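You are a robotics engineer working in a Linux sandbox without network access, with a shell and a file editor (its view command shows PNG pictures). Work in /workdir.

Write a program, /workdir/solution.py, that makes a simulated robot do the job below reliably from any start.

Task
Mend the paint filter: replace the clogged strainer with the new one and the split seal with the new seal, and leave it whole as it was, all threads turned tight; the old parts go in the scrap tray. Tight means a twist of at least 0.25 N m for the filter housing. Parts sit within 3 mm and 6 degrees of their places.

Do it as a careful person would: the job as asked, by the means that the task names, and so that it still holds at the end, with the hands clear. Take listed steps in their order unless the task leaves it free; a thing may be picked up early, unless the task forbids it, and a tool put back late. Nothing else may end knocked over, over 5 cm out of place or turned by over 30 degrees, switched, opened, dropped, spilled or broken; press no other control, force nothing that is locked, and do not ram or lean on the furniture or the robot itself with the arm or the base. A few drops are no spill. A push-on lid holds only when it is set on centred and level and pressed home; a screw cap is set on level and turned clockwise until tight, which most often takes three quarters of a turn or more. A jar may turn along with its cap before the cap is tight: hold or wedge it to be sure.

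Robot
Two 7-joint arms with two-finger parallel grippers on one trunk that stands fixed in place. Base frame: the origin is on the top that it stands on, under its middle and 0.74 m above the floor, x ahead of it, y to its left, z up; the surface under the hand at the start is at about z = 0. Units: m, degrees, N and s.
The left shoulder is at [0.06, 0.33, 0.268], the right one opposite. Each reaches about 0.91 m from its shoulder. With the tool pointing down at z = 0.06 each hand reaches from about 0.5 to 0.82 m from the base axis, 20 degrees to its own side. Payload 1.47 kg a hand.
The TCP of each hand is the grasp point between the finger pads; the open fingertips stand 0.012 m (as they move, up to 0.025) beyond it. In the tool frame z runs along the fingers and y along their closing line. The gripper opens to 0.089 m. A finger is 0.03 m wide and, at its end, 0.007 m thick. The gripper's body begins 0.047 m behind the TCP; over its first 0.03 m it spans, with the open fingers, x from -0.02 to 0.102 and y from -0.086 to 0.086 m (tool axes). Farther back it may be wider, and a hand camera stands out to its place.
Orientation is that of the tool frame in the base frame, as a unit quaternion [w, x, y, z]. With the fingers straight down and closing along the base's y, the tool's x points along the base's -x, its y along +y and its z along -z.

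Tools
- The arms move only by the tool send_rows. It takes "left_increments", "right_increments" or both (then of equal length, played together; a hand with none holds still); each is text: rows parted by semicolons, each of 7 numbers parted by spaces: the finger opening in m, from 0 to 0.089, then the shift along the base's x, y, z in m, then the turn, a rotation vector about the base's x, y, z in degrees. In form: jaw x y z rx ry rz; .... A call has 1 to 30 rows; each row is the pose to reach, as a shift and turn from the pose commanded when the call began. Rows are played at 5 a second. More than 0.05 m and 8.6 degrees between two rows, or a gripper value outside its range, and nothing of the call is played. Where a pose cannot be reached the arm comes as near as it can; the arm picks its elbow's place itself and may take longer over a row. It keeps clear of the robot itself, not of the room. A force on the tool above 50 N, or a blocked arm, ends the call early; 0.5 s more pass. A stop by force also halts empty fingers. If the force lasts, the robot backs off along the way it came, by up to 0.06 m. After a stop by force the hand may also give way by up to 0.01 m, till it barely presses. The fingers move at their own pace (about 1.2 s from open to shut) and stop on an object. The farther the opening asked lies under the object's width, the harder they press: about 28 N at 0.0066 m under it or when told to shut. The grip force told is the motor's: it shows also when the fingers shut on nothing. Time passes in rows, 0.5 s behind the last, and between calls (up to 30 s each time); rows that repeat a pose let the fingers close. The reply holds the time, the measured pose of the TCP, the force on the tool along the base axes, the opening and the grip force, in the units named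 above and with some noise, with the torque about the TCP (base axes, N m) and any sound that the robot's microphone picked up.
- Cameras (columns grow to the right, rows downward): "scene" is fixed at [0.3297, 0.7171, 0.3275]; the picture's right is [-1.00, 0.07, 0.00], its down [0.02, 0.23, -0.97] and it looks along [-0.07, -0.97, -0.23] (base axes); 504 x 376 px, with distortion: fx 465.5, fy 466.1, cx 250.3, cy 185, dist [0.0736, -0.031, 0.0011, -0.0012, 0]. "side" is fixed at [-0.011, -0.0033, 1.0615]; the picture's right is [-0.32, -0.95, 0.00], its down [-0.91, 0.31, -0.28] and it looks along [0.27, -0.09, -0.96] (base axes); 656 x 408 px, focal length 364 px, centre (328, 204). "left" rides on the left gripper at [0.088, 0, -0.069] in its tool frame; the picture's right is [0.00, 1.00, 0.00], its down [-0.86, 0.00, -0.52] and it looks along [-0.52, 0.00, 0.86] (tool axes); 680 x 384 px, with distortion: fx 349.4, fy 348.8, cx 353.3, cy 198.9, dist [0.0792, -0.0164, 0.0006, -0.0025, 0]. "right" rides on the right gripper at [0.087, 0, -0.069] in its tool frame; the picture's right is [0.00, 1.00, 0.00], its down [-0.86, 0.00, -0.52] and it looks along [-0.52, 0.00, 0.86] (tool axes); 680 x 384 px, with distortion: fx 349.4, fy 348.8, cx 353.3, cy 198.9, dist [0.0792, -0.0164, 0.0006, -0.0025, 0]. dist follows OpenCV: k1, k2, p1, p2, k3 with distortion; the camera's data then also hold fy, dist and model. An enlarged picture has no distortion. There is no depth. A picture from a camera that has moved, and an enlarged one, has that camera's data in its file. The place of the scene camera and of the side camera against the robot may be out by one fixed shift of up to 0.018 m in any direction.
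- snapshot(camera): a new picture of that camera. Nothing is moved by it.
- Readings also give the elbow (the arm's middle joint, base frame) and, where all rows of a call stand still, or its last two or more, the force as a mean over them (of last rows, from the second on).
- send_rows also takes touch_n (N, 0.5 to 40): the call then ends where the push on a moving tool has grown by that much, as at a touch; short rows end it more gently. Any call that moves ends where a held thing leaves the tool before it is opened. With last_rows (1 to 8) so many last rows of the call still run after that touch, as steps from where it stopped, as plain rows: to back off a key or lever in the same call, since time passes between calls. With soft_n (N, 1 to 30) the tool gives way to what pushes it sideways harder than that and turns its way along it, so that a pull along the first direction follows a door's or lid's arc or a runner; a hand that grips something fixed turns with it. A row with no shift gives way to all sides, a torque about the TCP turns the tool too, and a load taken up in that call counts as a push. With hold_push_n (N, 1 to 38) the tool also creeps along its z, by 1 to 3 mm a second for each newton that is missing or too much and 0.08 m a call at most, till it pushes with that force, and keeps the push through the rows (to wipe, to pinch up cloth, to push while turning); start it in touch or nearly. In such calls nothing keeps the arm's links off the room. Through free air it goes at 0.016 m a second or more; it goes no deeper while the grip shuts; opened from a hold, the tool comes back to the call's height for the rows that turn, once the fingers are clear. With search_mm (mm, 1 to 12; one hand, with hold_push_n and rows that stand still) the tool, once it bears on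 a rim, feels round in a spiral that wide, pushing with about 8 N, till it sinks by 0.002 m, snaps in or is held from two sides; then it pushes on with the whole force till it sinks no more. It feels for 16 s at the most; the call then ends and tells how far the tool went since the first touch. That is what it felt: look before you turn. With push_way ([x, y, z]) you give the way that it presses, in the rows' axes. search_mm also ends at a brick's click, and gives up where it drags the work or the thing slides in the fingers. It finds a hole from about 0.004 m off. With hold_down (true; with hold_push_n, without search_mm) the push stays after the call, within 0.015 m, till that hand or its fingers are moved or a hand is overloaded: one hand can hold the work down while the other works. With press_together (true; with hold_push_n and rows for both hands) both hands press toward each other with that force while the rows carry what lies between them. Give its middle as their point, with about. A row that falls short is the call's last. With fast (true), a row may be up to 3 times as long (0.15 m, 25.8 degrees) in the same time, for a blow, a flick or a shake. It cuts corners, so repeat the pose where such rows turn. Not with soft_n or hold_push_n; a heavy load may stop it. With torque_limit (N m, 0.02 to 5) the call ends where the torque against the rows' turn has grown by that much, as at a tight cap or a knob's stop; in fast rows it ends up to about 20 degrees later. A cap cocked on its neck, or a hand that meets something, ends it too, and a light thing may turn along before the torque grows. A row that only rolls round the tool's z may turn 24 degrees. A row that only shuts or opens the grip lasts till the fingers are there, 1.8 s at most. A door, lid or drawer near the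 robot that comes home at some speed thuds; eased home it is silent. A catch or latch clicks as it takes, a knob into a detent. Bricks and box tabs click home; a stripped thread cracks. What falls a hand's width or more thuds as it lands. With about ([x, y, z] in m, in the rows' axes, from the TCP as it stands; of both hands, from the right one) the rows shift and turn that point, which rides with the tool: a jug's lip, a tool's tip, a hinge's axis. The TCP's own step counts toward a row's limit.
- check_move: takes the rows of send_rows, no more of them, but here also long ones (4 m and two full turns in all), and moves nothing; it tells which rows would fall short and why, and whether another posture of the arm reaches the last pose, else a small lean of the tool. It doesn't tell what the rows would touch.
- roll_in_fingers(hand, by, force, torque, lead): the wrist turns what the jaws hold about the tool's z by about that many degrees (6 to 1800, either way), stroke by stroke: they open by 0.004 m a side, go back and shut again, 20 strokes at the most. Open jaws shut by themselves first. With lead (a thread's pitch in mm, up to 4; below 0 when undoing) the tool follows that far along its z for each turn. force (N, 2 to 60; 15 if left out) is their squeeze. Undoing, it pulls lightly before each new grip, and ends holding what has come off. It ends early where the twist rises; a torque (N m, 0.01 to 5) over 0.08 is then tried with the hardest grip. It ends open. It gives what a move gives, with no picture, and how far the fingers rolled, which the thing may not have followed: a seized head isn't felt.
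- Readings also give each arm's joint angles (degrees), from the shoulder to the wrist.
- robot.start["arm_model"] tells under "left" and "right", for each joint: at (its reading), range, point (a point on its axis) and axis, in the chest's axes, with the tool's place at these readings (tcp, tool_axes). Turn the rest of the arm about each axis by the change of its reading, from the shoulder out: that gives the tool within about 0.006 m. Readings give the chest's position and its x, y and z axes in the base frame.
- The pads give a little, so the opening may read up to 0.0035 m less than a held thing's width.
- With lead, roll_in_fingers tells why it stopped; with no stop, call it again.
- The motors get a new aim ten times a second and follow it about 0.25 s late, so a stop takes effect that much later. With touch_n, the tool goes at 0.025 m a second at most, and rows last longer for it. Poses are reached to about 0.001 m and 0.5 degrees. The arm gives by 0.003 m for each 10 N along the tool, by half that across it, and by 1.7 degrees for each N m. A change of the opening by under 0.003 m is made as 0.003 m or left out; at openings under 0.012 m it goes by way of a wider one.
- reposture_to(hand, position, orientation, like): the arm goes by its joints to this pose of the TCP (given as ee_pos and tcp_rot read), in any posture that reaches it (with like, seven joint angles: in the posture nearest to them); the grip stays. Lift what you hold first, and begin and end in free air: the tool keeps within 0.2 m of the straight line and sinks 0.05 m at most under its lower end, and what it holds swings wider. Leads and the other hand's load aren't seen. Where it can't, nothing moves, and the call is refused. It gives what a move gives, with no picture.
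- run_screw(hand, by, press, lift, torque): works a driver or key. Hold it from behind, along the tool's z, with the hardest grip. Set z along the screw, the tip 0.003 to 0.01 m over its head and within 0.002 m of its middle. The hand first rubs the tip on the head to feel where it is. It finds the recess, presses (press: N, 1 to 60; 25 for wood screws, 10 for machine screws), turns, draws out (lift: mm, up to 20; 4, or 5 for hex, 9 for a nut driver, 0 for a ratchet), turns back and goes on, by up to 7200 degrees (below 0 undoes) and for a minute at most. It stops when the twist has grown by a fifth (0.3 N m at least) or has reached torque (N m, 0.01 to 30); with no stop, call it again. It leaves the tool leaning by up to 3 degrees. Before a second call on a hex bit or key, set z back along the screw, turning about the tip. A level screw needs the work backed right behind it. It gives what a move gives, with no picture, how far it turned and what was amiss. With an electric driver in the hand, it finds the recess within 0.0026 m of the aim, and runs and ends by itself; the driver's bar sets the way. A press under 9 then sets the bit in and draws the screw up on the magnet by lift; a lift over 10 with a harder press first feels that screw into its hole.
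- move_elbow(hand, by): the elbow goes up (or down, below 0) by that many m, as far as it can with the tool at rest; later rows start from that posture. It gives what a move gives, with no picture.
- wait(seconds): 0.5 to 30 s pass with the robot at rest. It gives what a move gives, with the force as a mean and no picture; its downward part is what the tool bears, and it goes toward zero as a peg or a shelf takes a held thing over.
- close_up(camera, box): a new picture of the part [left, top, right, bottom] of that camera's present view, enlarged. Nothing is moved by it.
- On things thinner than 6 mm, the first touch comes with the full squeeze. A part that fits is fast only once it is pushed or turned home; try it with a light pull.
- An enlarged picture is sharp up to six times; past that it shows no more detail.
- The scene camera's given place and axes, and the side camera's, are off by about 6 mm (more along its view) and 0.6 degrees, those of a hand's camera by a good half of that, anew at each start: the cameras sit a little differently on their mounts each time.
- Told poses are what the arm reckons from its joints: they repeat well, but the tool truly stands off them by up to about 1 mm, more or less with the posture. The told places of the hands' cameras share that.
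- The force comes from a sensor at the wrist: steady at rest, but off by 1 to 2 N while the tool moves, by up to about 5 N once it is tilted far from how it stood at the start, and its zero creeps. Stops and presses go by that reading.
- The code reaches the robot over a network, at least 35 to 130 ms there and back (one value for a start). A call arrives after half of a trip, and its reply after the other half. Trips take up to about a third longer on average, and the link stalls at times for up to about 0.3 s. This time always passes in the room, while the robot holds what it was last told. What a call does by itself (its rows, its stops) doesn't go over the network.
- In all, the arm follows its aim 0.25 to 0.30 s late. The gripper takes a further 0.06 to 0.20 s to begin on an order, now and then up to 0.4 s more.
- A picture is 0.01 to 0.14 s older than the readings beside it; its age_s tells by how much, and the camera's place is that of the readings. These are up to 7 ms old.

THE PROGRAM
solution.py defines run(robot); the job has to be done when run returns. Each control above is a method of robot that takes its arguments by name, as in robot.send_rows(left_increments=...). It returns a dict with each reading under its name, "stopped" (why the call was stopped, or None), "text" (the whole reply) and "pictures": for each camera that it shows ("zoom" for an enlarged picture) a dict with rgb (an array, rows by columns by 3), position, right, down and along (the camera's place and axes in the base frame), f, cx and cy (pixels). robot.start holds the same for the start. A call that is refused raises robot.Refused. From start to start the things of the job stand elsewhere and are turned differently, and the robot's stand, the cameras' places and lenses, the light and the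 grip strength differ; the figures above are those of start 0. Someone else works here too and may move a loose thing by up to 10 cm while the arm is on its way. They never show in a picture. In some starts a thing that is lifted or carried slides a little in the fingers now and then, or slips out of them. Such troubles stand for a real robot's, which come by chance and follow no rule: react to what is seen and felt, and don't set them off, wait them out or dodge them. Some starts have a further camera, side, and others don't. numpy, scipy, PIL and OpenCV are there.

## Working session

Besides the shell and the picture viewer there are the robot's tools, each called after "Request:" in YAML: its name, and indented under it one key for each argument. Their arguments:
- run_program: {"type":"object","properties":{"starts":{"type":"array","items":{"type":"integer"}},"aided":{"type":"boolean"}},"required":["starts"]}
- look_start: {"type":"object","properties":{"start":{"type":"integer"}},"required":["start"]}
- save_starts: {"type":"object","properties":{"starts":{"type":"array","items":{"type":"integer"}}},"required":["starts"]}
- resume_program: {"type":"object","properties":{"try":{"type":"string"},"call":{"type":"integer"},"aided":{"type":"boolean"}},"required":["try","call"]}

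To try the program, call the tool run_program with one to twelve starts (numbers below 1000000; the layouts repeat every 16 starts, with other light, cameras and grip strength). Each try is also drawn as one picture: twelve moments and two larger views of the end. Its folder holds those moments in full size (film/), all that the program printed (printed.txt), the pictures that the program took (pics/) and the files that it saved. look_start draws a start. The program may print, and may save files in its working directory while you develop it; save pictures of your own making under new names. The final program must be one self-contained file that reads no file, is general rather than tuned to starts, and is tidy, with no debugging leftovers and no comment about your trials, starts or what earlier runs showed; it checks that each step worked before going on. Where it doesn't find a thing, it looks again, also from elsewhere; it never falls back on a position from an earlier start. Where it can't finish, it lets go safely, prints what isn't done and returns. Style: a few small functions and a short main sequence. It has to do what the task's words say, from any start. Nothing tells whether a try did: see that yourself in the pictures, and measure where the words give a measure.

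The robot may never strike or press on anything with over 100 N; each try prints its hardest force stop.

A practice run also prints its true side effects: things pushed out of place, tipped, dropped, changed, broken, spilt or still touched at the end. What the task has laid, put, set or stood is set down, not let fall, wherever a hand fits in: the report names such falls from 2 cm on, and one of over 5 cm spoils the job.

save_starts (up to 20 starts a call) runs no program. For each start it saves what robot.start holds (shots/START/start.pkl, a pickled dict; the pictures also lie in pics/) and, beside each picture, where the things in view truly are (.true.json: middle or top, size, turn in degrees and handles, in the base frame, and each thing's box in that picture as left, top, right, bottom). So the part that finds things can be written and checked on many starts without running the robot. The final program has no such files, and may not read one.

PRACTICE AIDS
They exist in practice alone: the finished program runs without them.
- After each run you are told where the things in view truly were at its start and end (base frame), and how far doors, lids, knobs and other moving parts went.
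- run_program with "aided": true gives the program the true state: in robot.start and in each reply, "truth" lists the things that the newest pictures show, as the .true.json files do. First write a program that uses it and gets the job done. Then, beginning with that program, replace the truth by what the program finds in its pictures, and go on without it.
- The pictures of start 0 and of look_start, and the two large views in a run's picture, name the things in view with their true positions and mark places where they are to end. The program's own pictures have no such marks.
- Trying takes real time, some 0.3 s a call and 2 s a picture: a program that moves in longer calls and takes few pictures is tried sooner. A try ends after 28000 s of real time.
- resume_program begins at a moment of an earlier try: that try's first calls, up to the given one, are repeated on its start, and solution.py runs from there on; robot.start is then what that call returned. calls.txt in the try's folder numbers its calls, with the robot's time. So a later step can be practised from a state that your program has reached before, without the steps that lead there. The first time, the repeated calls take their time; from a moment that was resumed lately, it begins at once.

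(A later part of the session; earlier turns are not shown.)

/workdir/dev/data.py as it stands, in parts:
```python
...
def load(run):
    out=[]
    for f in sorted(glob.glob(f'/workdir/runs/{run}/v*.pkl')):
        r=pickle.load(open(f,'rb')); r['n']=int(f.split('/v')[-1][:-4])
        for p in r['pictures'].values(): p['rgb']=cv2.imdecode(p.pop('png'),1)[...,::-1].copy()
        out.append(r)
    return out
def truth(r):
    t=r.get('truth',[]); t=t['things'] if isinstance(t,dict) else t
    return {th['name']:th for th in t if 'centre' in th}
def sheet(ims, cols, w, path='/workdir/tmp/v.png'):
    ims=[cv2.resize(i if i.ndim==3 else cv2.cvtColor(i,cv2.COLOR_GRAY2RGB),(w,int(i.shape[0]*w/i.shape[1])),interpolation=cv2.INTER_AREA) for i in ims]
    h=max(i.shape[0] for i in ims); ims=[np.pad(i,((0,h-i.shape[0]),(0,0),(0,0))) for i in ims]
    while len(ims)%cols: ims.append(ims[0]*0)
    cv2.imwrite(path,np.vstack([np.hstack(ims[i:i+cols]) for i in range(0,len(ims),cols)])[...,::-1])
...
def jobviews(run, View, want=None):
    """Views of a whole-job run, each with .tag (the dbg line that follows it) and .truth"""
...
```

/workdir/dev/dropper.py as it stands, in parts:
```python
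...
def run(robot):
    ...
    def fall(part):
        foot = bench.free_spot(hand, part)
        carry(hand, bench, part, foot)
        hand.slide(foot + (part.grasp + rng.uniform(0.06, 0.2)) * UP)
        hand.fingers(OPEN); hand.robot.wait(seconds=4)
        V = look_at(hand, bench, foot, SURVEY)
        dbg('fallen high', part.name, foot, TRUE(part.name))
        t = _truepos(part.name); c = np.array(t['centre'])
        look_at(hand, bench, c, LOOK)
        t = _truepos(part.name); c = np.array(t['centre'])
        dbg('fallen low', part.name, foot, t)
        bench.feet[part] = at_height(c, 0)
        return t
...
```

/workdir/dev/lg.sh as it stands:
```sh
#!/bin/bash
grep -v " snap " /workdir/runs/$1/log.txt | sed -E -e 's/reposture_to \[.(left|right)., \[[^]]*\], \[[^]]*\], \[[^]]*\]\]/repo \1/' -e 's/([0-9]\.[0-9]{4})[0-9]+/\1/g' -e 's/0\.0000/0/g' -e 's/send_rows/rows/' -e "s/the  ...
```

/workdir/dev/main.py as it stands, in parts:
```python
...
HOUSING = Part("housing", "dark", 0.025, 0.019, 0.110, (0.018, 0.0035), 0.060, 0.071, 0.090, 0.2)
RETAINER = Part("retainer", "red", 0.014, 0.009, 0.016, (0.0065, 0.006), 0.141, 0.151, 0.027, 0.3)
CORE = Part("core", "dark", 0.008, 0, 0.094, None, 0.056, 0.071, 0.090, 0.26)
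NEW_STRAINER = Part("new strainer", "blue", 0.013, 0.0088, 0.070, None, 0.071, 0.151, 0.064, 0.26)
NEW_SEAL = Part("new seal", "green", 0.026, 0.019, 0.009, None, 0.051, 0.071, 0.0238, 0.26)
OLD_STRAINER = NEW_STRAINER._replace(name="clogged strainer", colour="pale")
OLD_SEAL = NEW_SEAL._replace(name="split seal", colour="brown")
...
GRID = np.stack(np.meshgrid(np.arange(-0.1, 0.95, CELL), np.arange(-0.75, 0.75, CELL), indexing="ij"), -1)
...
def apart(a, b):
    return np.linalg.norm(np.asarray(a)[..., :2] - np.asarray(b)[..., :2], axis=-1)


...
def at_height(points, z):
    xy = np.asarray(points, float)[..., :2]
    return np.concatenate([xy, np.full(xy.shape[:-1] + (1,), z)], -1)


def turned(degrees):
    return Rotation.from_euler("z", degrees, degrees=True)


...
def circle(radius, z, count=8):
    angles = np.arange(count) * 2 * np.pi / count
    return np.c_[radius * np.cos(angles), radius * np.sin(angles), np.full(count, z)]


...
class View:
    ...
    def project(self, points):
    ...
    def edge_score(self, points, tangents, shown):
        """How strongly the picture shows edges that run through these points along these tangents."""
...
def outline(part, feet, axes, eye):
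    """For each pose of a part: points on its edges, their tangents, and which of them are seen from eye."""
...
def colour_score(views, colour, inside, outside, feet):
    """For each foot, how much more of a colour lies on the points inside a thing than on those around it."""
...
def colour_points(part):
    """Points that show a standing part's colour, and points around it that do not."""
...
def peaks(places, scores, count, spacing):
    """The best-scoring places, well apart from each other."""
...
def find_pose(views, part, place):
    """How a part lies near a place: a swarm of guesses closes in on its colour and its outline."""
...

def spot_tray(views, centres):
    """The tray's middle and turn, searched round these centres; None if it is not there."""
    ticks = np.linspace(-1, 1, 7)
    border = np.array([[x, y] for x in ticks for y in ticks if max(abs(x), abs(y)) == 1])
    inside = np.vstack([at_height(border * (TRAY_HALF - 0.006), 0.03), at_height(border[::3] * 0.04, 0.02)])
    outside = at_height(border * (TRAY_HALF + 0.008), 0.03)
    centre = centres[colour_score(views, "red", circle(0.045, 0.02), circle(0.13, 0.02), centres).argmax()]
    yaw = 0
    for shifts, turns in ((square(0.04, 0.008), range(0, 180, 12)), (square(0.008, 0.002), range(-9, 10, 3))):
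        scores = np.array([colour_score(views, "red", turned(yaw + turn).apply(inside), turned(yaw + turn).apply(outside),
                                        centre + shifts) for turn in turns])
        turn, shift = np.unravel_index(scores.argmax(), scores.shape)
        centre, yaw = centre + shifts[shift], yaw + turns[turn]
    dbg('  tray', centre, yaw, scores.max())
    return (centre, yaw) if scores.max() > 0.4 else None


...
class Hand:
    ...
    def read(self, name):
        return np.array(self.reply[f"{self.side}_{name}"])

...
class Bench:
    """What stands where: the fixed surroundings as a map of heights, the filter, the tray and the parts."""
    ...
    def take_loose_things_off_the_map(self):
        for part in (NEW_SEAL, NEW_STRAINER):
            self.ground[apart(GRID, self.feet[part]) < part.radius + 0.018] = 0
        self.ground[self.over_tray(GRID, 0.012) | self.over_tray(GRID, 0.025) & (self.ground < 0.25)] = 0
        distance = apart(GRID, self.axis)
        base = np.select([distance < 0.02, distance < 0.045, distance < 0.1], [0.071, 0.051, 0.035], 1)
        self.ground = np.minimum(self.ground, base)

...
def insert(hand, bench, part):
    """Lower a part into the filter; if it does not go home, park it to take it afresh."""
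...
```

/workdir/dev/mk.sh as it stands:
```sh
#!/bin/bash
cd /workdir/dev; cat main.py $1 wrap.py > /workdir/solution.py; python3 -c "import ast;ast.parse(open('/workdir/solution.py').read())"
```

```bash
cd /workdir && cat > /tmp/c.py <<'E'
import sys,time,types; sys.path.insert(0,'/workdir/dev')
from data import *
import main; from main import *
main.dbg=lambda *a:None
part=RETAINER; ims=[]
U=jobviews('017_start25',View,'fallen low '+part.name)[:3]; v=U[0]
t=eval(v.tag[v.tag.index('{'):]); c=np.array(t['centre'])
print([u.truth['retainer'] for u in U])
axis=turned(84).apply([np.sin(np.radians(140)),0,np.cos(np.radians(140))])
for dz in (0,0.005):
  foot=c-axis*0.011+[0,-0.002*(dz>0),dz]
  for u in U:
        h=80; p=u.project(c); k=400/h
        im=cv2.resize(cv2.getRectSubPix(u.rgb,(h,h),tuple(map(float,p))),(400,400),interpolation=cv2.INTER_CUBIC)
        o=outline(part,foot[None],axis[None],u.eye); pts,_,sh=o; print(u.edge_score(*o))
        for q in (u.project(pts[sh])-p)*k+199.5: cv2.circle(im,(int(round(q[0])),int(round(q[1]))),2,(0,255,0),-1)
        ims.append(im)
sheet(ims,3,400)
E
python3 /tmp/c.py; grep "^.. axis" runs/017_start25/log.txt
```

```text
[{'name': 'filter retainer', 'centre': [0.386, 0.023, 0.013], 'size': [0.028, 0.028, 0.022], 'yaw': -6.0, 'tilt': 140, 'foot_top_z': [-0.006, 0.031]}, {'name': 'filter retainer', 'centre': [0.387, 0.029, 0.013], 'size': [0.028, 0.028, 0.022], 'yaw': -6.0, 'tilt': 140, 'foot_top_z': [-0.006, 0.031]}, {'name': 'filter retainer', 'centre': [0.389, 0.035, 0.013], 'size': [0.028, 0.028, 0.022], 'yaw': -6.0, 'tilt': 140, 'foot_top_z': [-0.006, 0.031]}]
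[0.25336849]
[0.26449999]
[0.28629767]
[0.32446908]
[0.30573187]
[0.25293155]
.. axis [0.52   0.0486 0.06  ] bias [ 0.0044 -0.0007  0.    ] [ 0.0017  0.0041 -0.0017 -0.0041] T[0.52, 0.05, 0.117]t0
.. axis [0.5202 0.0488 0.06  ] bias [ 0.0043 -0.0005  0.    ] [-0.0001  0.0002 -0.0001  0.     -0.0001 -0.0002  0.0005  0.    ] T[0.52, 0.05, 0.117]t0
```

View /workdir/tmp/v.png

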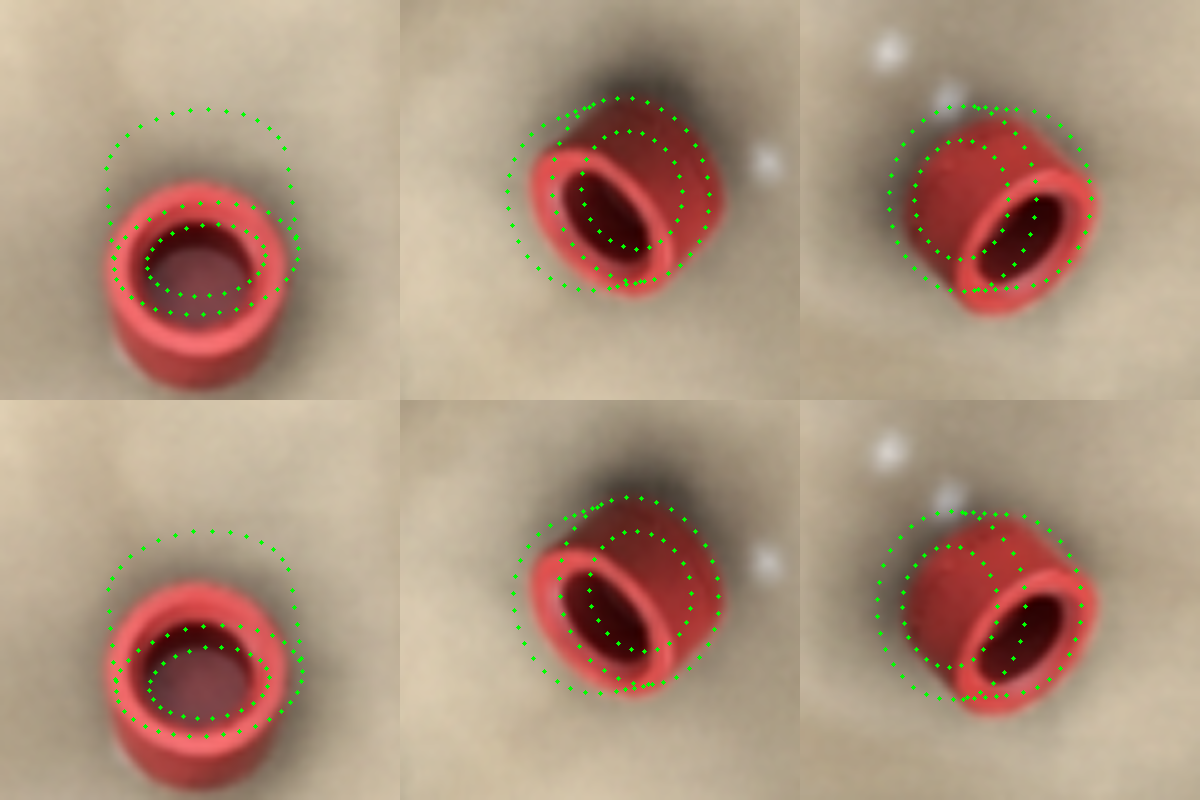

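```bash
cd /workdir && cat > /tmp/c.py <<'E'
import sys; sys.path.insert(0,'/workdir/dev')
from data import *
for run in sorted(glob.glob('/workdir/runs/017_*'))+['/workdir/runs/018_start46']+sorted(glob.glob('/workdir/runs/01[456]_*')):
    R=load(run.split('/')[-1]); H={}
    for r in R:
        for k,t in truth(r).items():
            e=(tuple(t['centre']),t['tilt'],t['yaw'])
            if not H.get(k) or np.linalg.norm(np.subtract(H[k][-1][1][0],e[0]))>0.0015 or H[k][-1][1][1]!=e[1]: H.setdefault(k,[]).append((r.get('clock',r['n']),e))
    for k,h in H.items():
        h=[x for x in h if x[1][1]>20 and x[1][0][2]<0.05]
        if len(h)>1: print(run[-11:],k,[(a,*e) for a,e in h][:12])
E
python3 /tmp/c.py
```

```text
017_start24 filter housing [(71, (0.224, 0.198, 0.025), 90, 119.0), (297, (0.198, 0.244, 0.025), 90, -61.0)]
017_start25 filter retainer [(96, (0.382, 0.006, 0.013), 140, -6.0), (99, (0.383, 0.012, 0.013), 140, -6.0), (102, (0.384, 0.018, 0.013), 140, -6.0), (106, (0.386, 0.023, 0.013), 140, -6.0), (109, (0.387, 0.029, 0.013), 140, -6.0), (112, (0.389, 0.035, 0.013), 140, -6.0), (127, (0.399, 0.079, 0.013), 140, -6.0), (130, (0.4, 0.081, 0.013), 140, -6.0)]
017_start27 filter housing [(71, (0.281, -0.298, 0.025), 90, 17.0), (238, (0.285, -0.297, 0.025), 90, 19.0)]
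```

```bash
cd /workdir && python3 - <<'E'
s=open('dev/main.py').read()
s=s.replace('''def spot_tray(''','''def new_colour(views, earlier, part, places):
    """The places that show most of a part's colour that the earlier views did not."""
    inside = circle(np.hypot(*colour_points(part)[0][0, :2]), min(part.radius, part.height / 2))
    outside = circle(part.height / 2 + part.radius + 0.015, 0.01)
    now, before = (colour_score(pictures, part.colour, inside, outside, places) for pictures in (views, earlier))
    return list(peaks(places, now - np.maximum(before, 0), 4, 0.06))


def spot_tray(''',1)
open('dev/main.py','w').write(s)
E
cat > /tmp/w.py <<'E'
import sys,time,types; sys.path.insert(0,'/workdir/dev')
from data import *
import main; from main import *
log=[]
main.dbg=lambda *a:log.append(a)
P={p.name:p for p in (HOUSING,RETAINER,CORE,NEW_STRAINER,NEW_SEAL,OLD_STRAINER,OLD_SEAL)}
for run in sorted(glob.glob('/workdir/runs/017_*'))[int(sys.argv[1])::2]:
    run=run.split('/')[-1]
    S=jobviews(run,View,'axis')[:10]; b=Bench(S); b.take_loose_things_off_the_map()
    V=jobviews(run,View,'fallen high'); seen=set()
    for v in V:
        if v.tag in seen: continue
        seen.add(v.tag); U=[u for u in V if u.tag==v.tag]
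        part=P[v.tag[12:v.tag.index(' [')]]; c=np.array(eval(v.tag.split('T')[1].split('t')[0])); t0=time.time()
        places=at_height(GRID[(apart(GRID,v.tcp)<0.5)&(b.ground<0.06)],0)
        out=''
        for place,sc in new_colour(U,S,part,places)+[(at_height(b.axis,part.seat),0)]:
            f=find_pose(U,part,place); out+=f" | {'*' if apart(f.middle,c)<0.012 else ' '}{sc:.2f} c{log[-1][-3]:.2f} e{f.edges:.2f} s{f.score*1000:3.0f}"
        print(run[-2:],part.name[:12].ljust(12),f'{apart(c,v.tcp):.2f}',v.tag[-4:].rjust(5),out,flush=True)
E
(python3 /tmp/w.py 0 > /tmp/w0.txt & python3 /tmp/w.py 1 > /tmp/w1.txt; wait); cat /tmp/w0.txt /tmp/w1.txt | sort -k2,3 -s
```

```text
17 clogged stra 0.06  ]t90  | *0.90 c0.71 e0.25 s 44 |  0.48 c0.48 e0.16 s 11 |  0.42 c0.40 e0.25 s 25 |  0.38 c0.46 e0.25 s 29 |  0.00 c0.46 e0.28 s 36
25 clogged stra 0.00  5]t0  | *0.66 c0.64 e0.35 s 67 |  0.53 c0.54 e0.22 s 25 |  0.40 c0.66 e0.18 s 22 |  0.39 c0.55 e0.21 s 25 |  0.00 c0.62 e0.22 s 31
25 clogged stra 0.06  ]t90  | *0.90 c0.87 e0.35 s101 |  0.55 c0.64 e0.20 s 24 |  0.42 c0.63 e0.20 s 24 |  0.38 c0.64 e0.19 s 22 |  0.00 c0.60 e0.25 s 36
29 clogged stra 0.07  ]t90  | *0.86 c0.68 e0.31 s 64 |  0.71 c0.59 e0.19 s 21 |  0.63 c0.62 e0.24 s 35 |  0.59 c0.42 e0.31 s 38 |  0.00 c0.68 e0.20 s 27
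24 clogged stra 0.07  ]t90  | *0.90 c0.89 e0.27 s 65 |  0.55 c0.45 e0.23 s 23 |  0.46 c0.70 e0.18 s 23 |  0.45 c0.71 e0.17 s 20 |  0.00 c0.61 e0.20 s 23
27 clogged stra 0.06  ]t90  | *0.88 c0.87 e0.34 s 96 |  0.70 c0.71 e0.22 s 35 |  0.57 c0.35 e0.37 s 48 |  0.44 c0.62 e0.15 s 13 |  0.00 c0.63 e0.22 s 30
24 core         0.00  8]t0  | *0.87 c0.89 e0.33 s 98 |  0.74 c0.87 e0.23 s 44 |  0.73 c0.87 e0.22 s 44 |  0.72 c0.87 e0.22 s 42 |  0.00 c0.77 e0.21 s 33
24 core         0.00  8]t0  | *0.87 c0.88 e0.33 s 93 |  0.76 c0.87 e0.22 s 42 |  0.73 c0.87 e0.22 s 42 |  0.70 c0.86 e0.22 s 41 |  0.00 c0.77 e0.20 s 32
24 core         0.00  8]t0  | *0.87 c0.87 e0.33 s 93 |  0.74 c0.87 e0.22 s 41 |  0.73 c0.87 e0.22 s 41 |  0.72 c0.87 e0.21 s 39 |  0.00 c0.81 e0.21 s 34
29 core         0.03  ]t90  | *0.86 c0.88 e0.35 s109 |  0.81 c0.45 e0.30 s 39 |  0.79 c0.84 e0.25 s 54 |  0.67 c0.81 e0.27 s 56 |  0.00 c0.72 e0.19 s 26
27 core         0.04  8]t0  | *0.79 c0.90 e0.35 s112 |  0.79 c0.86 e0.24 s 47 |  0.75 c0.88 e0.23 s 48 |  0.75 c0.83 e0.21 s 37 |  0.00 c0.83 e0.22 s 40
25 core         0.05  ]t90  | *0.89 c0.88 e0.36 s110 |  0.81 c0.87 e0.29 s 73 |  0.69 c0.87 e0.28 s 70 |  0.61 c0.80 e0.27 s 58 |  0.00 c0.76 e0.22 s 36
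31 core         0.06  ]t90  | *0.83 c0.89 e0.37 s100 |  0.83 c0.47 e0.27 s 33 |  0.82 c0.87 e0.32 s 90 |  0.76 c0.87 e0.31 s 86 |  0.00 c0.71 e0.38 s102
17 housing      0.06  ]t90  | *0.87 c0.89 e0.32 s 90 | *0.57 c0.89 e0.32 s 90 |  0.36 c0.83 e0.17 s 25 |  0.32 c0.49 e0.16 s 12 |  0.00 c0.67 e0.16 s 18
24 housing      0.06  ]t90  | *0.90 c0.89 e0.29 s 72 | *0.83 c0.89 e0.29 s 72 |  0.43 c0.74 e0.16 s 19 |  0.43 c0.79 e0.22 s 37 |  0.00 c0.62 e0.16 s 16
29 housing      0.08  ]t90  | *0.85 c0.90 e0.31 s 83 | *0.58 c0.90 e0.31 s 84 |  0.34 c0.69 e0.20 s 28 | *0.28 c0.90 e0.31 s 83 |  0.00 c0.59 e0.17 s 17
27 housing      0.08  ]t90  | *0.87 c0.89 e0.30 s 75 | *0.53 c0.89 e0.30 s 76 |  0.49 c0.71 e0.26 s 47 |  0.45 c0.86 e0.18 s 26 |  0.00 c0.68 e0.17 s 20
31 housing      0.09  ]t90  | *0.86 c0.88 e0.35 s 94 | *0.66 c0.88 e0.35 s 94 |  0.32 c0.78 e0.20 s 30 |  0.27 c0.76 e0.25 s 47 |  0.00 c0.52 e0.25 s 33
17 new strainer 0.36  ]t90  |  0.14 c0.07 e0.23 s  4 |  0.09 c0.08 e0.21 s  3 |  0.08 c0.11 e0.18 s  3 |  0.07 c0.04 e0.24 s  2 |  0.00 c0.03 e0.19 s  1
29 new strainer 0.05  ]t90  | *0.44 c0.91 e0.38 s128 | *0.39 c0.91 e0.38 s128 |  0.11 c0.34 e0.22 s 15 |  0.11 c0.10 e0.15 s  2 |  0.00 c0.07 e0.19 s  2
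24 new strainer 0.09  ]t90  | *0.48 c0.85 e0.36 s108 | *0.46 c0.82 e0.36 s108 |  0.43 c0.40 e0.19 s 14 |  0.11 c0.14 e0.13 s  3 |  0.00 c0.28 e0.17 s  6
27 new strainer 0.08  ]t90  | *0.46 c0.87 e0.38 s126 | *0.44 c0.88 e0.38 s126 |  0.20 c0.31 e0.18 s 10 |  0.09 c0.12 e0.15 s  3 |  0.00 c0.05 e0.15 s  1
24 retainer     0.00  t180  | *0.89 c0.90 e0.45 s179 |  0.32 c0.77 e0.33 s 85 |  0.27 c0.63 e0.28 s 47 |  0.23 c0.80 e0.34 s 89 |  0.00 c0.82 e0.24 s 48
27 retainer     0.00  t180  | *0.88 c0.91 e0.41 s150 |  0.36 c0.57 e0.25 s 29 |  0.34 c0.86 e0.29 s 73 |  0.29 c0.77 e0.30 s 68 |  0.00 c0.00 e0.02 s  0
29 retainer     0.06  ]t90  | *0.87 c0.84 e0.38 s118 |  0.33 c0.87 e0.32 s 85 |  0.30 c0.87 e0.31 s 86 |  0.28 c0.87 e0.26 s 58 |  0.00 c0.00 e0.03 s  0
25 retainer     0.08  t140  | *0.73 c0.70 e0.37 s 96 |  0.17 c0.87 e0.35 s103 |  0.15 c0.87 e0.37 s118 |  0.10 c0.87 e0.14 s 17 |  0.00 c0.00 e0.11 s  0
17 retainer     0.09  t90?  | *0.87 c0.82 e0.39 s123 |  0.40 c0.87 e0.31 s 85 |  0.29 c0.87 e0.32 s 87 |  0.13 c0.87 e0.33 s 91 |  0.00 c0.00 e0.05 s  0
17 split seal   0.02  5]t0  | *0.83 c0.89 e0.23 s 47 |  0.40 c0.37 e0.34 s 43 |  0.37 c0.50 e0.17 s 14 |  0.33 c0.31 e0.31 s 30 |  0.00 c0.20 e0.18 s  7
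24 split seal   0.00  5]t0  | *0.79 c0.83 e0.22 s 41 |  0.58 c0.47 e0.23 s 24 |  0.34 c0.35 e0.19 s 13 |  0.32 c0.32 e0.19 s 11 |  0.00 c0.10 e0.25 s  6
27 split seal   0.01  5]t0  | *0.81 c0.89 e0.22 s 42 |  0.38 c0.49 e0.18 s 17 |  0.22 c0.31 e0.13 s  5 |  0.21 c0.43 e0.13 s  7 |  0.00 c0.11 e0.15 s  2
31 split seal   0.00  ]t1?  |  0.84 c0.91 e0.24 s 49 |  0.37 c0.42 e0.19 s 15 |  0.19 c0.30 e0.26 s 19 |  0.19 c0.57 e0.26 s 39 |  0.00 c0.07 e0.24 s  4
```

```bash
cd /workdir && for f in $(grep -l "left the tool" runs/*/log.txt); do r=$(basename $(dirname $f)); echo "== $r"; dev/lg.sh $r | grep -E "^#|grasp" | grep -B4 "left the tool" | sed -E 's/ F=.*Tz=[^ ]*//; s/ q=\[[^]]*\]//' | cut -c1-170 | tail -5; done
```

```text
== 015_start4
#83 t=242.1 rows ['0 0 0 0 0 0 0 /3'] p=[0.3744, 0.093, 0.1677] gap=0.028 g=28.1 
.. grasp retainer off [-0.45  0.2  -0.3 ] F [-0.0571 -0.1914 -0.3002] T[0.375, 0.093, 0.152]t0
#86 t=246.6 rows ['0 0 0 0.1123 0.0507 0.3399 0.1417 /13'] p=[0.3747, 0.0924, 0.2804] gap=0.028 g=27.4 
#89 t=249.9 repo left p=[0.2798, 0.2302, 0.28] gap=0.028 g=27.3 
#92 t=255.0 rows ['0 0.0003 -0.0003 -0.1386 0.1581 0.0358 0.1379 /28', 4] p=[0.2802, 0.2301, 0.1946] gap=0.0 g=8.8 heard: thud | stopped in row 18 (left hand): the held t
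== 017_start17
#273 t=628.1 rows ['0.0420 -0.0003 -0.0006 -0.0075 0.1620 0.0020 -0.0466 /5', 6] p=[0.3462, 0.0044, 0.0641] gap=0.0416 g=0.1 
#274 t=630.0 rows ['0 0 0 0 0 0 0 /3'] p=[0.3463, 0.0043, 0.064] gap=0.0264 g=28.1 
.. grasp new strainer True off [-0.7 -0.3  0. ] F [0.3999 0.0102 0.    ]
#275 t=635.1 rows ['0 0 0 0.2000 -0 -0 -0.0466 /22'] p=[0.347, 0.0039, 0.2642] gap=0.0264 g=27.9 
#276 t=636.6 repo left p=[0.4153, 0.1061, 0.2641] gap=0.0 g=23.4 heard: thud | stopped (left hand): the held thing left the tool; the commanded pose is now the measured o
== 017_start24
#213 t=471.1 rows ['0.0320 0.0001 0.0003 -0.1220 0 0 0 /26', 6] p=[0.3002, 0.3809, 0.0977] gap=0.032 g=0.1 
#214 t=472.7 rows ['0.0320 -0.0002 -0.0009 -0.0077 0.0671 -0.0928 0 /5', 6] p=[0.3003, 0.3798, 0.09] gap=0.032 g=0.0 
#215 t=474.5 rows ['0 0 0 0 0 0 0 /3'] p=[0.3003, 0.3798, 0.09] gap=0.0156 g=27.5 
.. grasp core True off [ 0.3 -0.2  0. ] F [ 0.0961 -0.3475  0.    ]
#216 t=476.6 rows ['0 0 0 0.2000 0 0 0 /22'] p=[0.2998, 0.3797, 0.1637] gap=0.0 g=22.0 stopped in row 8 (left hand): the held thing left the tool; the commanded pose is n
== 018_start34
#172 t=470.8 rows ['0.0320 0 -0.0002 -0.1220 0.1159 0.1132 0.0112 /26', 6] p=[0.2897, -0.0905, 0.098] gap=0.0321 g=0.1 
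#173 t=472.6 rows ['0.0320 -0.0002 0.0002 -0.0080 -0.0054 -0.4583 0.0112 /6', 6] p=[0.2898, -0.0904, 0.09] gap=0.0316 g=0.1 
#174 t=474.4 rows ['0 0 0 0 0 0 0 /3'] p=[0.2898, -0.0904, 0.0901] gap=0.0159 g=27.8 
.. grasp core True off [ 0.3 -0.1  0.1] F [-0.0987  0.1042 -0.299 ]
#175 t=478.3 rows ['0 0 0 0.1999 -0.3410 0.2332 0.0112 /21'] p=[0.2895, -0.0904, 0.2606] gap=0.0 g=22.5 heard: thud | stopped in row 18 (left hand): the held thing left t
== 018_start46
#196 t=549.5 rows ['0.0420 0.0002 -0.0005 -0.0078 0 0 -0.0830 /5', 6] p=[0.3362, -0.1754, 0.0644] gap=0.0415 g=0.0 
#197 t=551.3 rows ['0 0 0 0 0 0 0 /3'] p=[0.3363, -0.1755, 0.0646] gap=0.0261 g=28.0 
.. grasp new strainer True off [ 0.1 -0.1  0.6] F [0.4448 1.4879 0.297 ]
#198 t=556.2 rows ['0 0 0 0.1994 0.1145 -0.0013 0.3752 /21'] p=[0.3361, -0.1759, 0.2637] gap=0.0261 g=27.8 
#199 t=558.2 repo left p=[0.4855, -0.018, 0.2643] gap=0.0 g=23.4 heard: thud | stopped (left hand): the held thing left the tool; the commanded pose is now the measured o
```

```bash
cd /workdir && for f in $(grep -l "MOVED" runs/*/log.txt); do r=$(basename $(dirname $f)); grep "MOVED" $f | grep -vE "0\.(1[5-9]|2)[0-9]*\] ->" | while read l; do echo "$r $l"; grep -B60 -F "$l" $f | grep -E "^\.\. (grasp|let go|axis|locate|survey)" | tail -2 | cut -c1-90; done; done; grep -h "twists" runs/018_start3[2-4]/log.txt | cut -c1-100 | head -60
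```

```text
014_start0 >> MOVED new seal [0.158, -0.12, 0.005] -> [0.158, -0.12, 0.26] yaw -99.0->-103.0
.. locate new seal guess [ 0.1598 -0.114   0.    ] [ 0.157  -0.1196  0.    ] [ 0.1578 -0.1
.. grasp new seal off [-0.2 -0.3  0.4] F [ 0.5825  0.0226 -0.2004] T[0.158, -0.12, 0.005]t
014_start0 >> MOVED new strainer [0.338, -0.218, 0.035] -> [0.338, -0.217, 0.251] yaw -60.0->-61.0
.. locate new strainer guess [ 0.3396 -0.216   0.    ] [ 0.3377 -0.2176  0.    ] [ 0.3363 
.. grasp new strainer off [ 0.7 -0.2 -0.4] F [ 0.1726  0.2246 -0.0988] T[0.338, -0.218, 0.
014_start5 >> MOVED new seal [0.282, 0.212, 0.005] -> [0.282, 0.212, 0.26] yaw -27.0->-27.0
.. locate new seal guess [0.2806 0.2072 0.    ] [0.282  0.2112 0.    ] [0.2816 0.2116 0.  
.. grasp new seal off [0.4 0.2 0.6] F [0.3912 0.3271 0.5   ] T[0.282, 0.212, 0.005]t0
014_start5 >> MOVED new strainer [0.528, 0.148, 0.035] -> [0.529, 0.148, 0.25] yaw -92.0->-92.0
.. locate new strainer guess [0.5267 0.1484 0.    ] [0.5288 0.148  0.    ] [0.5276 0.1488 
.. grasp new strainer off [-0.2 -0.7  0.2] F [-0.7862 -0.4816  0.    ] T[0.528, 0.148, 0.0
015_start1 >> MOVED new seal [0.585, -0.059, 0.005] -> [0.585, -0.059, 0.26] yaw 26.0->26.0
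.. locate new seal guess [ 0.5862 -0.0536  0.    ] [ 0.585  -0.0592  0.    ] [ 0.5846 -0.0
.. grasp new seal off [ 0.4 -0.7  0.2] F [-0.3141  0.4365 -0.3013] T[0.585, -0.059, 0.005]
015_start1 >> MOVED new strainer [0.348, 0.003, 0.035] -> [0.348, 0.003, 0.251] yaw -29.0->-28.0
.. locate new strainer guess [0.3509 0.0073 0.    ] [0.349  0.0044 0.    ] [0.3486 0.0046 
.. grasp new strainer off [-1.1  0.4  0.4] F [-0.1824  0.8338 -0.204 ] T[0.348, 0.003, 0.0
015_start10 >> MOVED new seal [0.219, -0.035, 0.005] -> [0.219, -0.035, 0.261] yaw 63.0->63.0
.. locate new seal guess [ 0.2212 -0.0373  0.    ] [ 0.2196 -0.0342  0.    ] [ 0.2192 -0.0
.. grasp new seal off [0.1 0.4 0. ] F [ 0.7068  0.0223 -0.1   ] T[0.219, -0.035, 0.005]t0
015_start10 >> MOVED new strainer [0.319, -0.189, 0.035] -> [0.319, -0.189, 0.251] yaw 66.0->66.0
.. locate new strainer guess [ 0.3182 -0.1894  0.    ] [ 0.3196 -0.1908  0.    ] [ 0.3206 
.. grasp new strainer off [-0.7 -0.3 -0.2] F [-0.7277 -0.0292 -0.098 ] T[0.319, -0.189, 0.
015_start11 >> MOVED new seal [0.382, 0.05, 0.005] -> [0.382, 0.05, 0.261] yaw 55.0->54.0
.. locate new seal guess [0.3835 0.0499 0.    ] [0.3833 0.0505 0.    ] [0.3809 0.0513 0.  
.. grasp new seal off [ 0.2 -0.2  0.3] F [ 0.2815 -0.0276 -0.0011] T[0.382, 0.05, 0.005]t0
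015_start11 >> MOVED new strainer [0.377, -0.23, 0.035] -> [0.377, -0.229, 0.251] yaw 21.0->20.0
.. locate new strainer guess [ 0.3772 -0.2286  0.    ] [ 0.3775 -0.2276  0.    ] [ 0.3761 
.. grasp new strainer off [ 0.8 -0.5  0. ] F [0.2 0.1 0.2] T[0.377, -0.23, 0.035]t0
015_start12 >> MOVED new seal [0.33, -0.036, 0.005] -> [0.331, -0.036, 0.26] yaw -1.0->-1.0
.. locate new seal guess [ 0.3284 -0.0361  0.    ] [ 0.3314 -0.0345  0.    ] [ 0.3306 -0.0
.. grasp new seal off [-0.6 -0.3  0.3] F [-0.1039 -0.198  -0.5   ] T[0.33, -0.036, 0.005]t
015_start12 >> MOVED new strainer [0.37, -0.148, 0.035] -> [0.37, -0.148, 0.251] yaw -133.0->-134.0
.. locate new strainer guess [ 0.3698 -0.1494  0.    ] [ 0.3716 -0.147   0.    ] [ 0.37   
.. grasp new strainer off [-0.1  0.2  0. ] F [-0.2233 -0.3479 -0.8995] T[0.37, -0.148, 0.0
015_start2 >> MOVED new seal [0.456, 0.297, 0.005] -> [0.512, 0.228, 0.005] yaw 96.0->94.0
.. grasp split seal off [-0.  -0.2 -0.1] F [-0.059   0.4081  0.0028] T[0.374, 0.092, 0.056
.. locate new seal guess [0.4568 0.2958 0.    ] [0.4568 0.2956 0.    ] [0.4572 0.2964 0.  
015_start3 >> MOVED new seal [0.284, -0.074, 0.005] -> [0.284, -0.074, 0.261] yaw -54.0->-54.0
.. locate new seal guess [ 0.2832 -0.0736  0.    ] [ 0.2852 -0.0753  0.    ] [ 0.2844 -0.0
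.. grasp new seal off [0.2 0.5 0. ] F [-0.4138 -0.1702 -0.1994] T[0.284, -0.074, 0.005]t0
015_start3 >> MOVED new strainer [0.158, -0.094, 0.035] -> [0.158, -0.094, 0.251] yaw -43.0->-42.0
.. locate new strainer guess [ 0.1594 -0.0909  0.    ] [ 0.1605 -0.0922  0.    ] [ 0.1583 
.. grasp new strainer off [-0.5 -0.   0.3] F [0.2871 0.1317 0.1012] T[0.158, -0.094, 0.035
015_start4 >> MOVED new seal [0.514, 0.173, 0.005] -> [0.514, 0.174, 0.261] yaw 148.0->149.0
.. locate new seal guess [0.5136 0.1731 0.    ] [0.513  0.1759 0.    ] [0.5142 0.1723 0.  
.. grasp new seal off [-0.5 -0.6 -0.2] F [ 0.1786  0.3888 -0.4969] T[0.514, 0.173, 0.005]t
015_start4 >> MOVED new strainer [0.415, 0.196, 0.035] -> [0.415, 0.196, 0.251] yaw 124.0->124.0
.. locate new strainer guess [0.4152 0.197  0.    ] [0.4164 0.1959 0.    ] [0.4152 0.1963 
.. grasp new strainer off [-0.3 -0.5  0. ] F [-0.2238 -0.0246 -0.3991] T[0.415, 0.196, 0.0
015_start6 >> MOVED new seal [0.166, -0.199, 0.005] -> [0.165, -0.198, 0.259] yaw -152.0->-152.0
.. locate new seal guess [ 0.1632 -0.1934  0.    ] [ 0.1662 -0.1984  0.    ] [ 0.1662 -0.1
.. grasp new seal off [-0.2 -0.3  0.7] F [-0.6697 -0.4019 -2.4   ] T[0.166, -0.199, 0.005]
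015_start6 >> MOVED new strainer [0.363, -0.074, 0.035] -> [0.363, -0.073, 0.251] yaw -121.0->-121.0
.. locate new strainer guess [ 0.363  -0.0728  0.    ] [ 0.3642 -0.0718  0.    ] [ 0.363  
.. grasp new strainer off [ 0.6  0.1 -0.5] F [-0.2089 -0.0777 -0.2008] T[0.363, -0.074, 0.
015_start7 >> MOVED new seal [0.37, 0.21, 0.005] -> [0.419, 0.192, 0.005] yaw -18.0->-18.0
.. grasp split seal off [ 0.2  -0.25  0.6 ] F [ 0.0747  0.4021 -0.5028] T[0.375, 0.092, 0.
.. locate new seal guess [0.37  0.208 0.   ] [0.3697 0.2094 0.    ] [0.3691 0.2102 0.    ]
015_start8 >> MOVED new seal [0.45, 0.015, 0.005] -> [0.449, 0.015, 0.261] yaw -160.0->-160.0
.. locate new seal guess [0.4482 0.0097 0.    ] [0.4493 0.0164 0.    ] [0.4483 0.0142 0.  
.. grasp new seal off [ 0.7 -0.   0. ] F [0.1234 0.4295 0.1017] T[0.45, 0.015, 0.005]t0
015_start8 >> MOVED new strainer [0.423, 0.266, 0.035] -> [0.422, 0.266, 0.251] yaw 136.0->136.0
.. locate new strainer guess [0.4234 0.2624 0.    ] [0.4216 0.2646 0.    ] [0.4216 0.2666 
.. grasp new strainer off [0.4 0.1 0.3] F [ 0.4304 -0.254  -0.2005] T[0.423, 0.266, 0.035]
015_start9 >> MOVED new seal [0.408, 0.119, 0.005] -> [0.408, 0.119, 0.26] yaw -58.0->-58.0
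.. locate new seal guess [0.4065 0.1183 0.    ] [0.408  0.1186 0.    ] [0.4082 0.1188 0.  
.. grasp new seal off [-0.  -0.3  0.6] F [-0.5053  1.7661 -1.0027] T[0.408, 0.119, 0.005]t
015_start9 >> MOVED new strainer [0.451, 0.043, 0.035] -> [0.451, 0.043, 0.251] yaw -110.0->-110.0
.. locate new strainer guess [0.448  0.0436 0.    ] [0.4514 0.0438 0.    ] [0.4498 0.0434 
.. grasp new strainer off [ 0.1 -0.3 -0.1] F [-1.5095  0.1051 -0.8003] T[0.451, 0.043, 0.0
016_start14 >> MOVED new seal [0.556, 0.145, 0.005] -> [0.556, 0.145, 0.205] yaw -56.0->-56.0
.. locate new seal guess [0.5576 0.1442 0.    ] [0.5576 0.1442 0.    ] 3 T[0.556, 0.144, 0
.. grasp new seal True off [-0.1  0.1 -0.3] F [-0.1004 -0.0992  0.1004]
016_start14 >> MOVED new strainer [0.335, -0.175, 0.035] -> [0.335, -0.175, 0.236] yaw -99.0->-105.0
.. locate new strainer guess [ 0.3364 -0.1762  0.    ] [ 0.3354 -0.1752  0.    ] 3 T[0.335
.. grasp new strainer True off [-0.1  0.1 -0.1] F [ 0.002   0.1    -0.0006]
016_start2 >> MOVED new seal [0.456, 0.297, 0.005] -> [0.456, 0.297, 0.205] yaw 96.0->96.0
.. locate new seal guess [0.4567 0.2961 0.    ] [0.4569 0.2961 0.    ] 3 T[0.456, 0.297, 0
.. grasp new seal True off [-0.2 -0.4 -0.4] F [-0.2042  0.4667  0.4006]
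016_start2 >> MOVED new strainer [0.475, 0.182, 0.035] -> [0.475, 0.182, 0.235] yaw -28.0->-29.0
.. locate new strainer guess [0.4765 0.1822 0.    ] [0.4767 0.1812 0.    ] 3 T[0.476, 0.18
.. grasp new strainer True off [0.4 0.3 0.6] F [ 5.325e-01 -2.941e-01 -4.000e-04]
017_start17 >> MOVED new strainer [0.564, 0.305, 0.018] -> [0.532, 0.39, 0.013] yaw 112.0->105.0
.. locate new strainer guess [0.3476 0.0058 0.    ] [0.347  0.0046 0.    ] 3 T[0.349, 0.00
.. grasp new strainer True off [-0.7 -0.3  0. ] F [0.3999 0.0102 0.    ]
018_start44 >> MOVED new seal [0.33, -0.036, 0.005] -> [0.301, 0.032, 0.005] yaw -1.0->-5.0
.. let go split seal True [0.1878 0.0295 0.    ]
.. locate new seal guess [ 0.3312 -0.0344  0.    ] [ 0.3288 -0.035   0.    ] 3 T[0.33, -0.
018_start46 >> MOVED new strainer [0.453, -0.133, 0.017] -> [0.411, -0.12, 0.013] yaw -18.0->162.0
.. locate new strainer guess [ 0.335  -0.1764  0.    ] [ 0.3362 -0.1754  0.    ] 3 T[0.335
.. grasp new strainer True off [ 0.1 -0.1  0.6] F [0.4448 1.4879 0.297 ]
..   twists housing [(160, 0.123), (80, 0.124), (70, 0.124)]
..   twists housing [(160, 0.0), (150, 0.0), (140, 0.0)]
..   twists retainer [(30, 0.239), (-150, 0.241), (110, 0.246)]
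..   twists retainer [(120, 0.001), (130, 0.001), (140, 0.001)]
..   twists clogged strainer [(50, 0.221), (80, 0.224), (60, 0.224)]
..   twists clogged strainer [(40, 0.002), (30, 0.002), (20, 0.002)]
..   twists core [(-140, 0.0), (-150, 0.0), (-160, 0.0)]
..   twists core [(-140, 0.0), (-130, 0.0), (-150, 0.0)]
..   twists split seal [(0, 0.037), (-140, 0.038), (-150, 0.038)]
..   twists split seal [(-20, 0.129), (-30, 0.132), (-10, 0.137)]
..   twists new seal [(-100, 0.006), (-110, 0.007), (-120, 0.008)]
..   twists new seal [(0, 0.037), (-140, 0.038), (-150, 0.039)]
..   twists core [(-120, 0.0), (-110, 0.0), (-130, 0.0)]
..   twists core [(-140, 0.0), (-150, 0.0), (-160, 0.0)]
..   twists new strainer [(160, 0.033), (150, 0.042), (130, 0.047)]
..   twists new strainer [(50, 0.222), (80, 0.224), (60, 0.224)]
..   twists retainer [(-120, 0.0), (-110, 0.0), (-130, 0.0)]
..   twists retainer [(-150, 0.238), (30, 0.239), (110, 0.247)]
..   twists housing [(120, 0.0), (110, 0.0), (130, 0.0)]
..   twists housing [(80, 0.124), (160, 0.124), (70, 0.124)]
..   twists housing [(80, 0.123), (70, 0.123), (-150, 0.124)]
..   twists housing [(160, 0.121), (-40, 0.122), (140, 0.125)]
..   twists housing [(160, 0.0), (150, 0.0), (140, 0.0)]
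..   twists retainer [(-100, 0.245), (-160, 0.255), (-50, 0.261)]
..   twists retainer [(-130, 0.0), (-140, 0.0), (-150, 0.001)]
..   twists clogged strainer [(-80, 0.221), (-140, 0.223), (-70, 0.224)]
..   twists clogged strainer [(-70, 0.002), (-60, 0.002), (-50, 0.002)]
..   twists core [(160, 0.0), (-10, 0.001), (-20, 0.001)]
..   twists core [(160, 0.0), (150, 0.0), (140, 0.0)]
..   twists split seal [(-70, 0.034), (-100, 0.035), (-50, 0.039)]
..   twists split seal [(40, 0.261), (60, 0.294), (50, 0.309)]
..   twists new seal [(-50, 0.037), (-40, 0.037), (-30, 0.042)]
..   twists new seal [(-70, 0.032), (-100, 0.033), (-50, 0.037)]
..   twists core [(120, 0.0), (110, 0.0), (130, 0.0)]
..   twists core [(160, 0.0), (-10, 0.001), (-20, 0.001)]
..   twists new strainer [(-40, 0.013), (140, 0.015), (-30, 0.016)]
..   twists new strainer [(-80, 0.221), (-70, 0.223), (-140, 0.224)]
..   twists retainer [(120, 0.0), (130, 0.0), (140, 0.0)]
..   twists retainer [(-100, 0.245), (-160, 0.255), (-50, 0.26)]
..   twists housing [(120, 0.0), (110, 0.0), (130, 0.0)]
..   twists housing [(160, 0.122), (-40, 0.122), (-60, 0.125)]
..   twists housing [(160, 0.121), (-40, 0.122), (140, 0.125)]
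..   twists housing [(130, 0.123), (120, 0.123), (-50, 0.125)]
..   twists housing [(150, 0.0), (140, 0.0), (130, 0.0)]
..   twists retainer [(20, 0.195), (-160, 0.197), (60, 0.202)]
..   twists retainer [(20, 0.0), (10, 0.0), (30, 0.0)]
..   twists clogged strainer [(30, 0.134), (-150, 0.14), (-160, 0.17)]
..   twists clogged strainer [(-160, 0.008), (140, 0.014), (160, 0.015)]
..   twists core [(120, 0.0), (110, 0.0), (130, 0.0)]
..   twists core [(120, 0.0), (110, 0.0), (130, 0.0)]
..   twists split seal [(40, 0.036), (120, 0.036), (30, 0.037)]
..   twists split seal [(-160, 0.273), (-140, 0.275), (-120, 0.325)]
..   twists new seal [(40, 0.14), (50, 0.151), (20, 0.193)]
..   twists new seal [(40, 0.035), (30, 0.036), (120, 0.037)]
..   twists core [(-120, 0.0), (-110, 0.0), (-130, 0.0)]
..   twists core [(120, 0.0), (130, 0.0), (110, 0.0)]
..   twists core [(120, 0.0), (110, 0.0), (130, 0.0)]
..   twists new strainer [(0, 0.032), (10, 0.035), (-160, 0.041)]
..   twists new strainer [(30, 0.134), (-150, 0.14), (-160, 0.17)]
..   twists new strainer [(-40, 0.001), (-50, 0.001), (-60, 0.001)]
```

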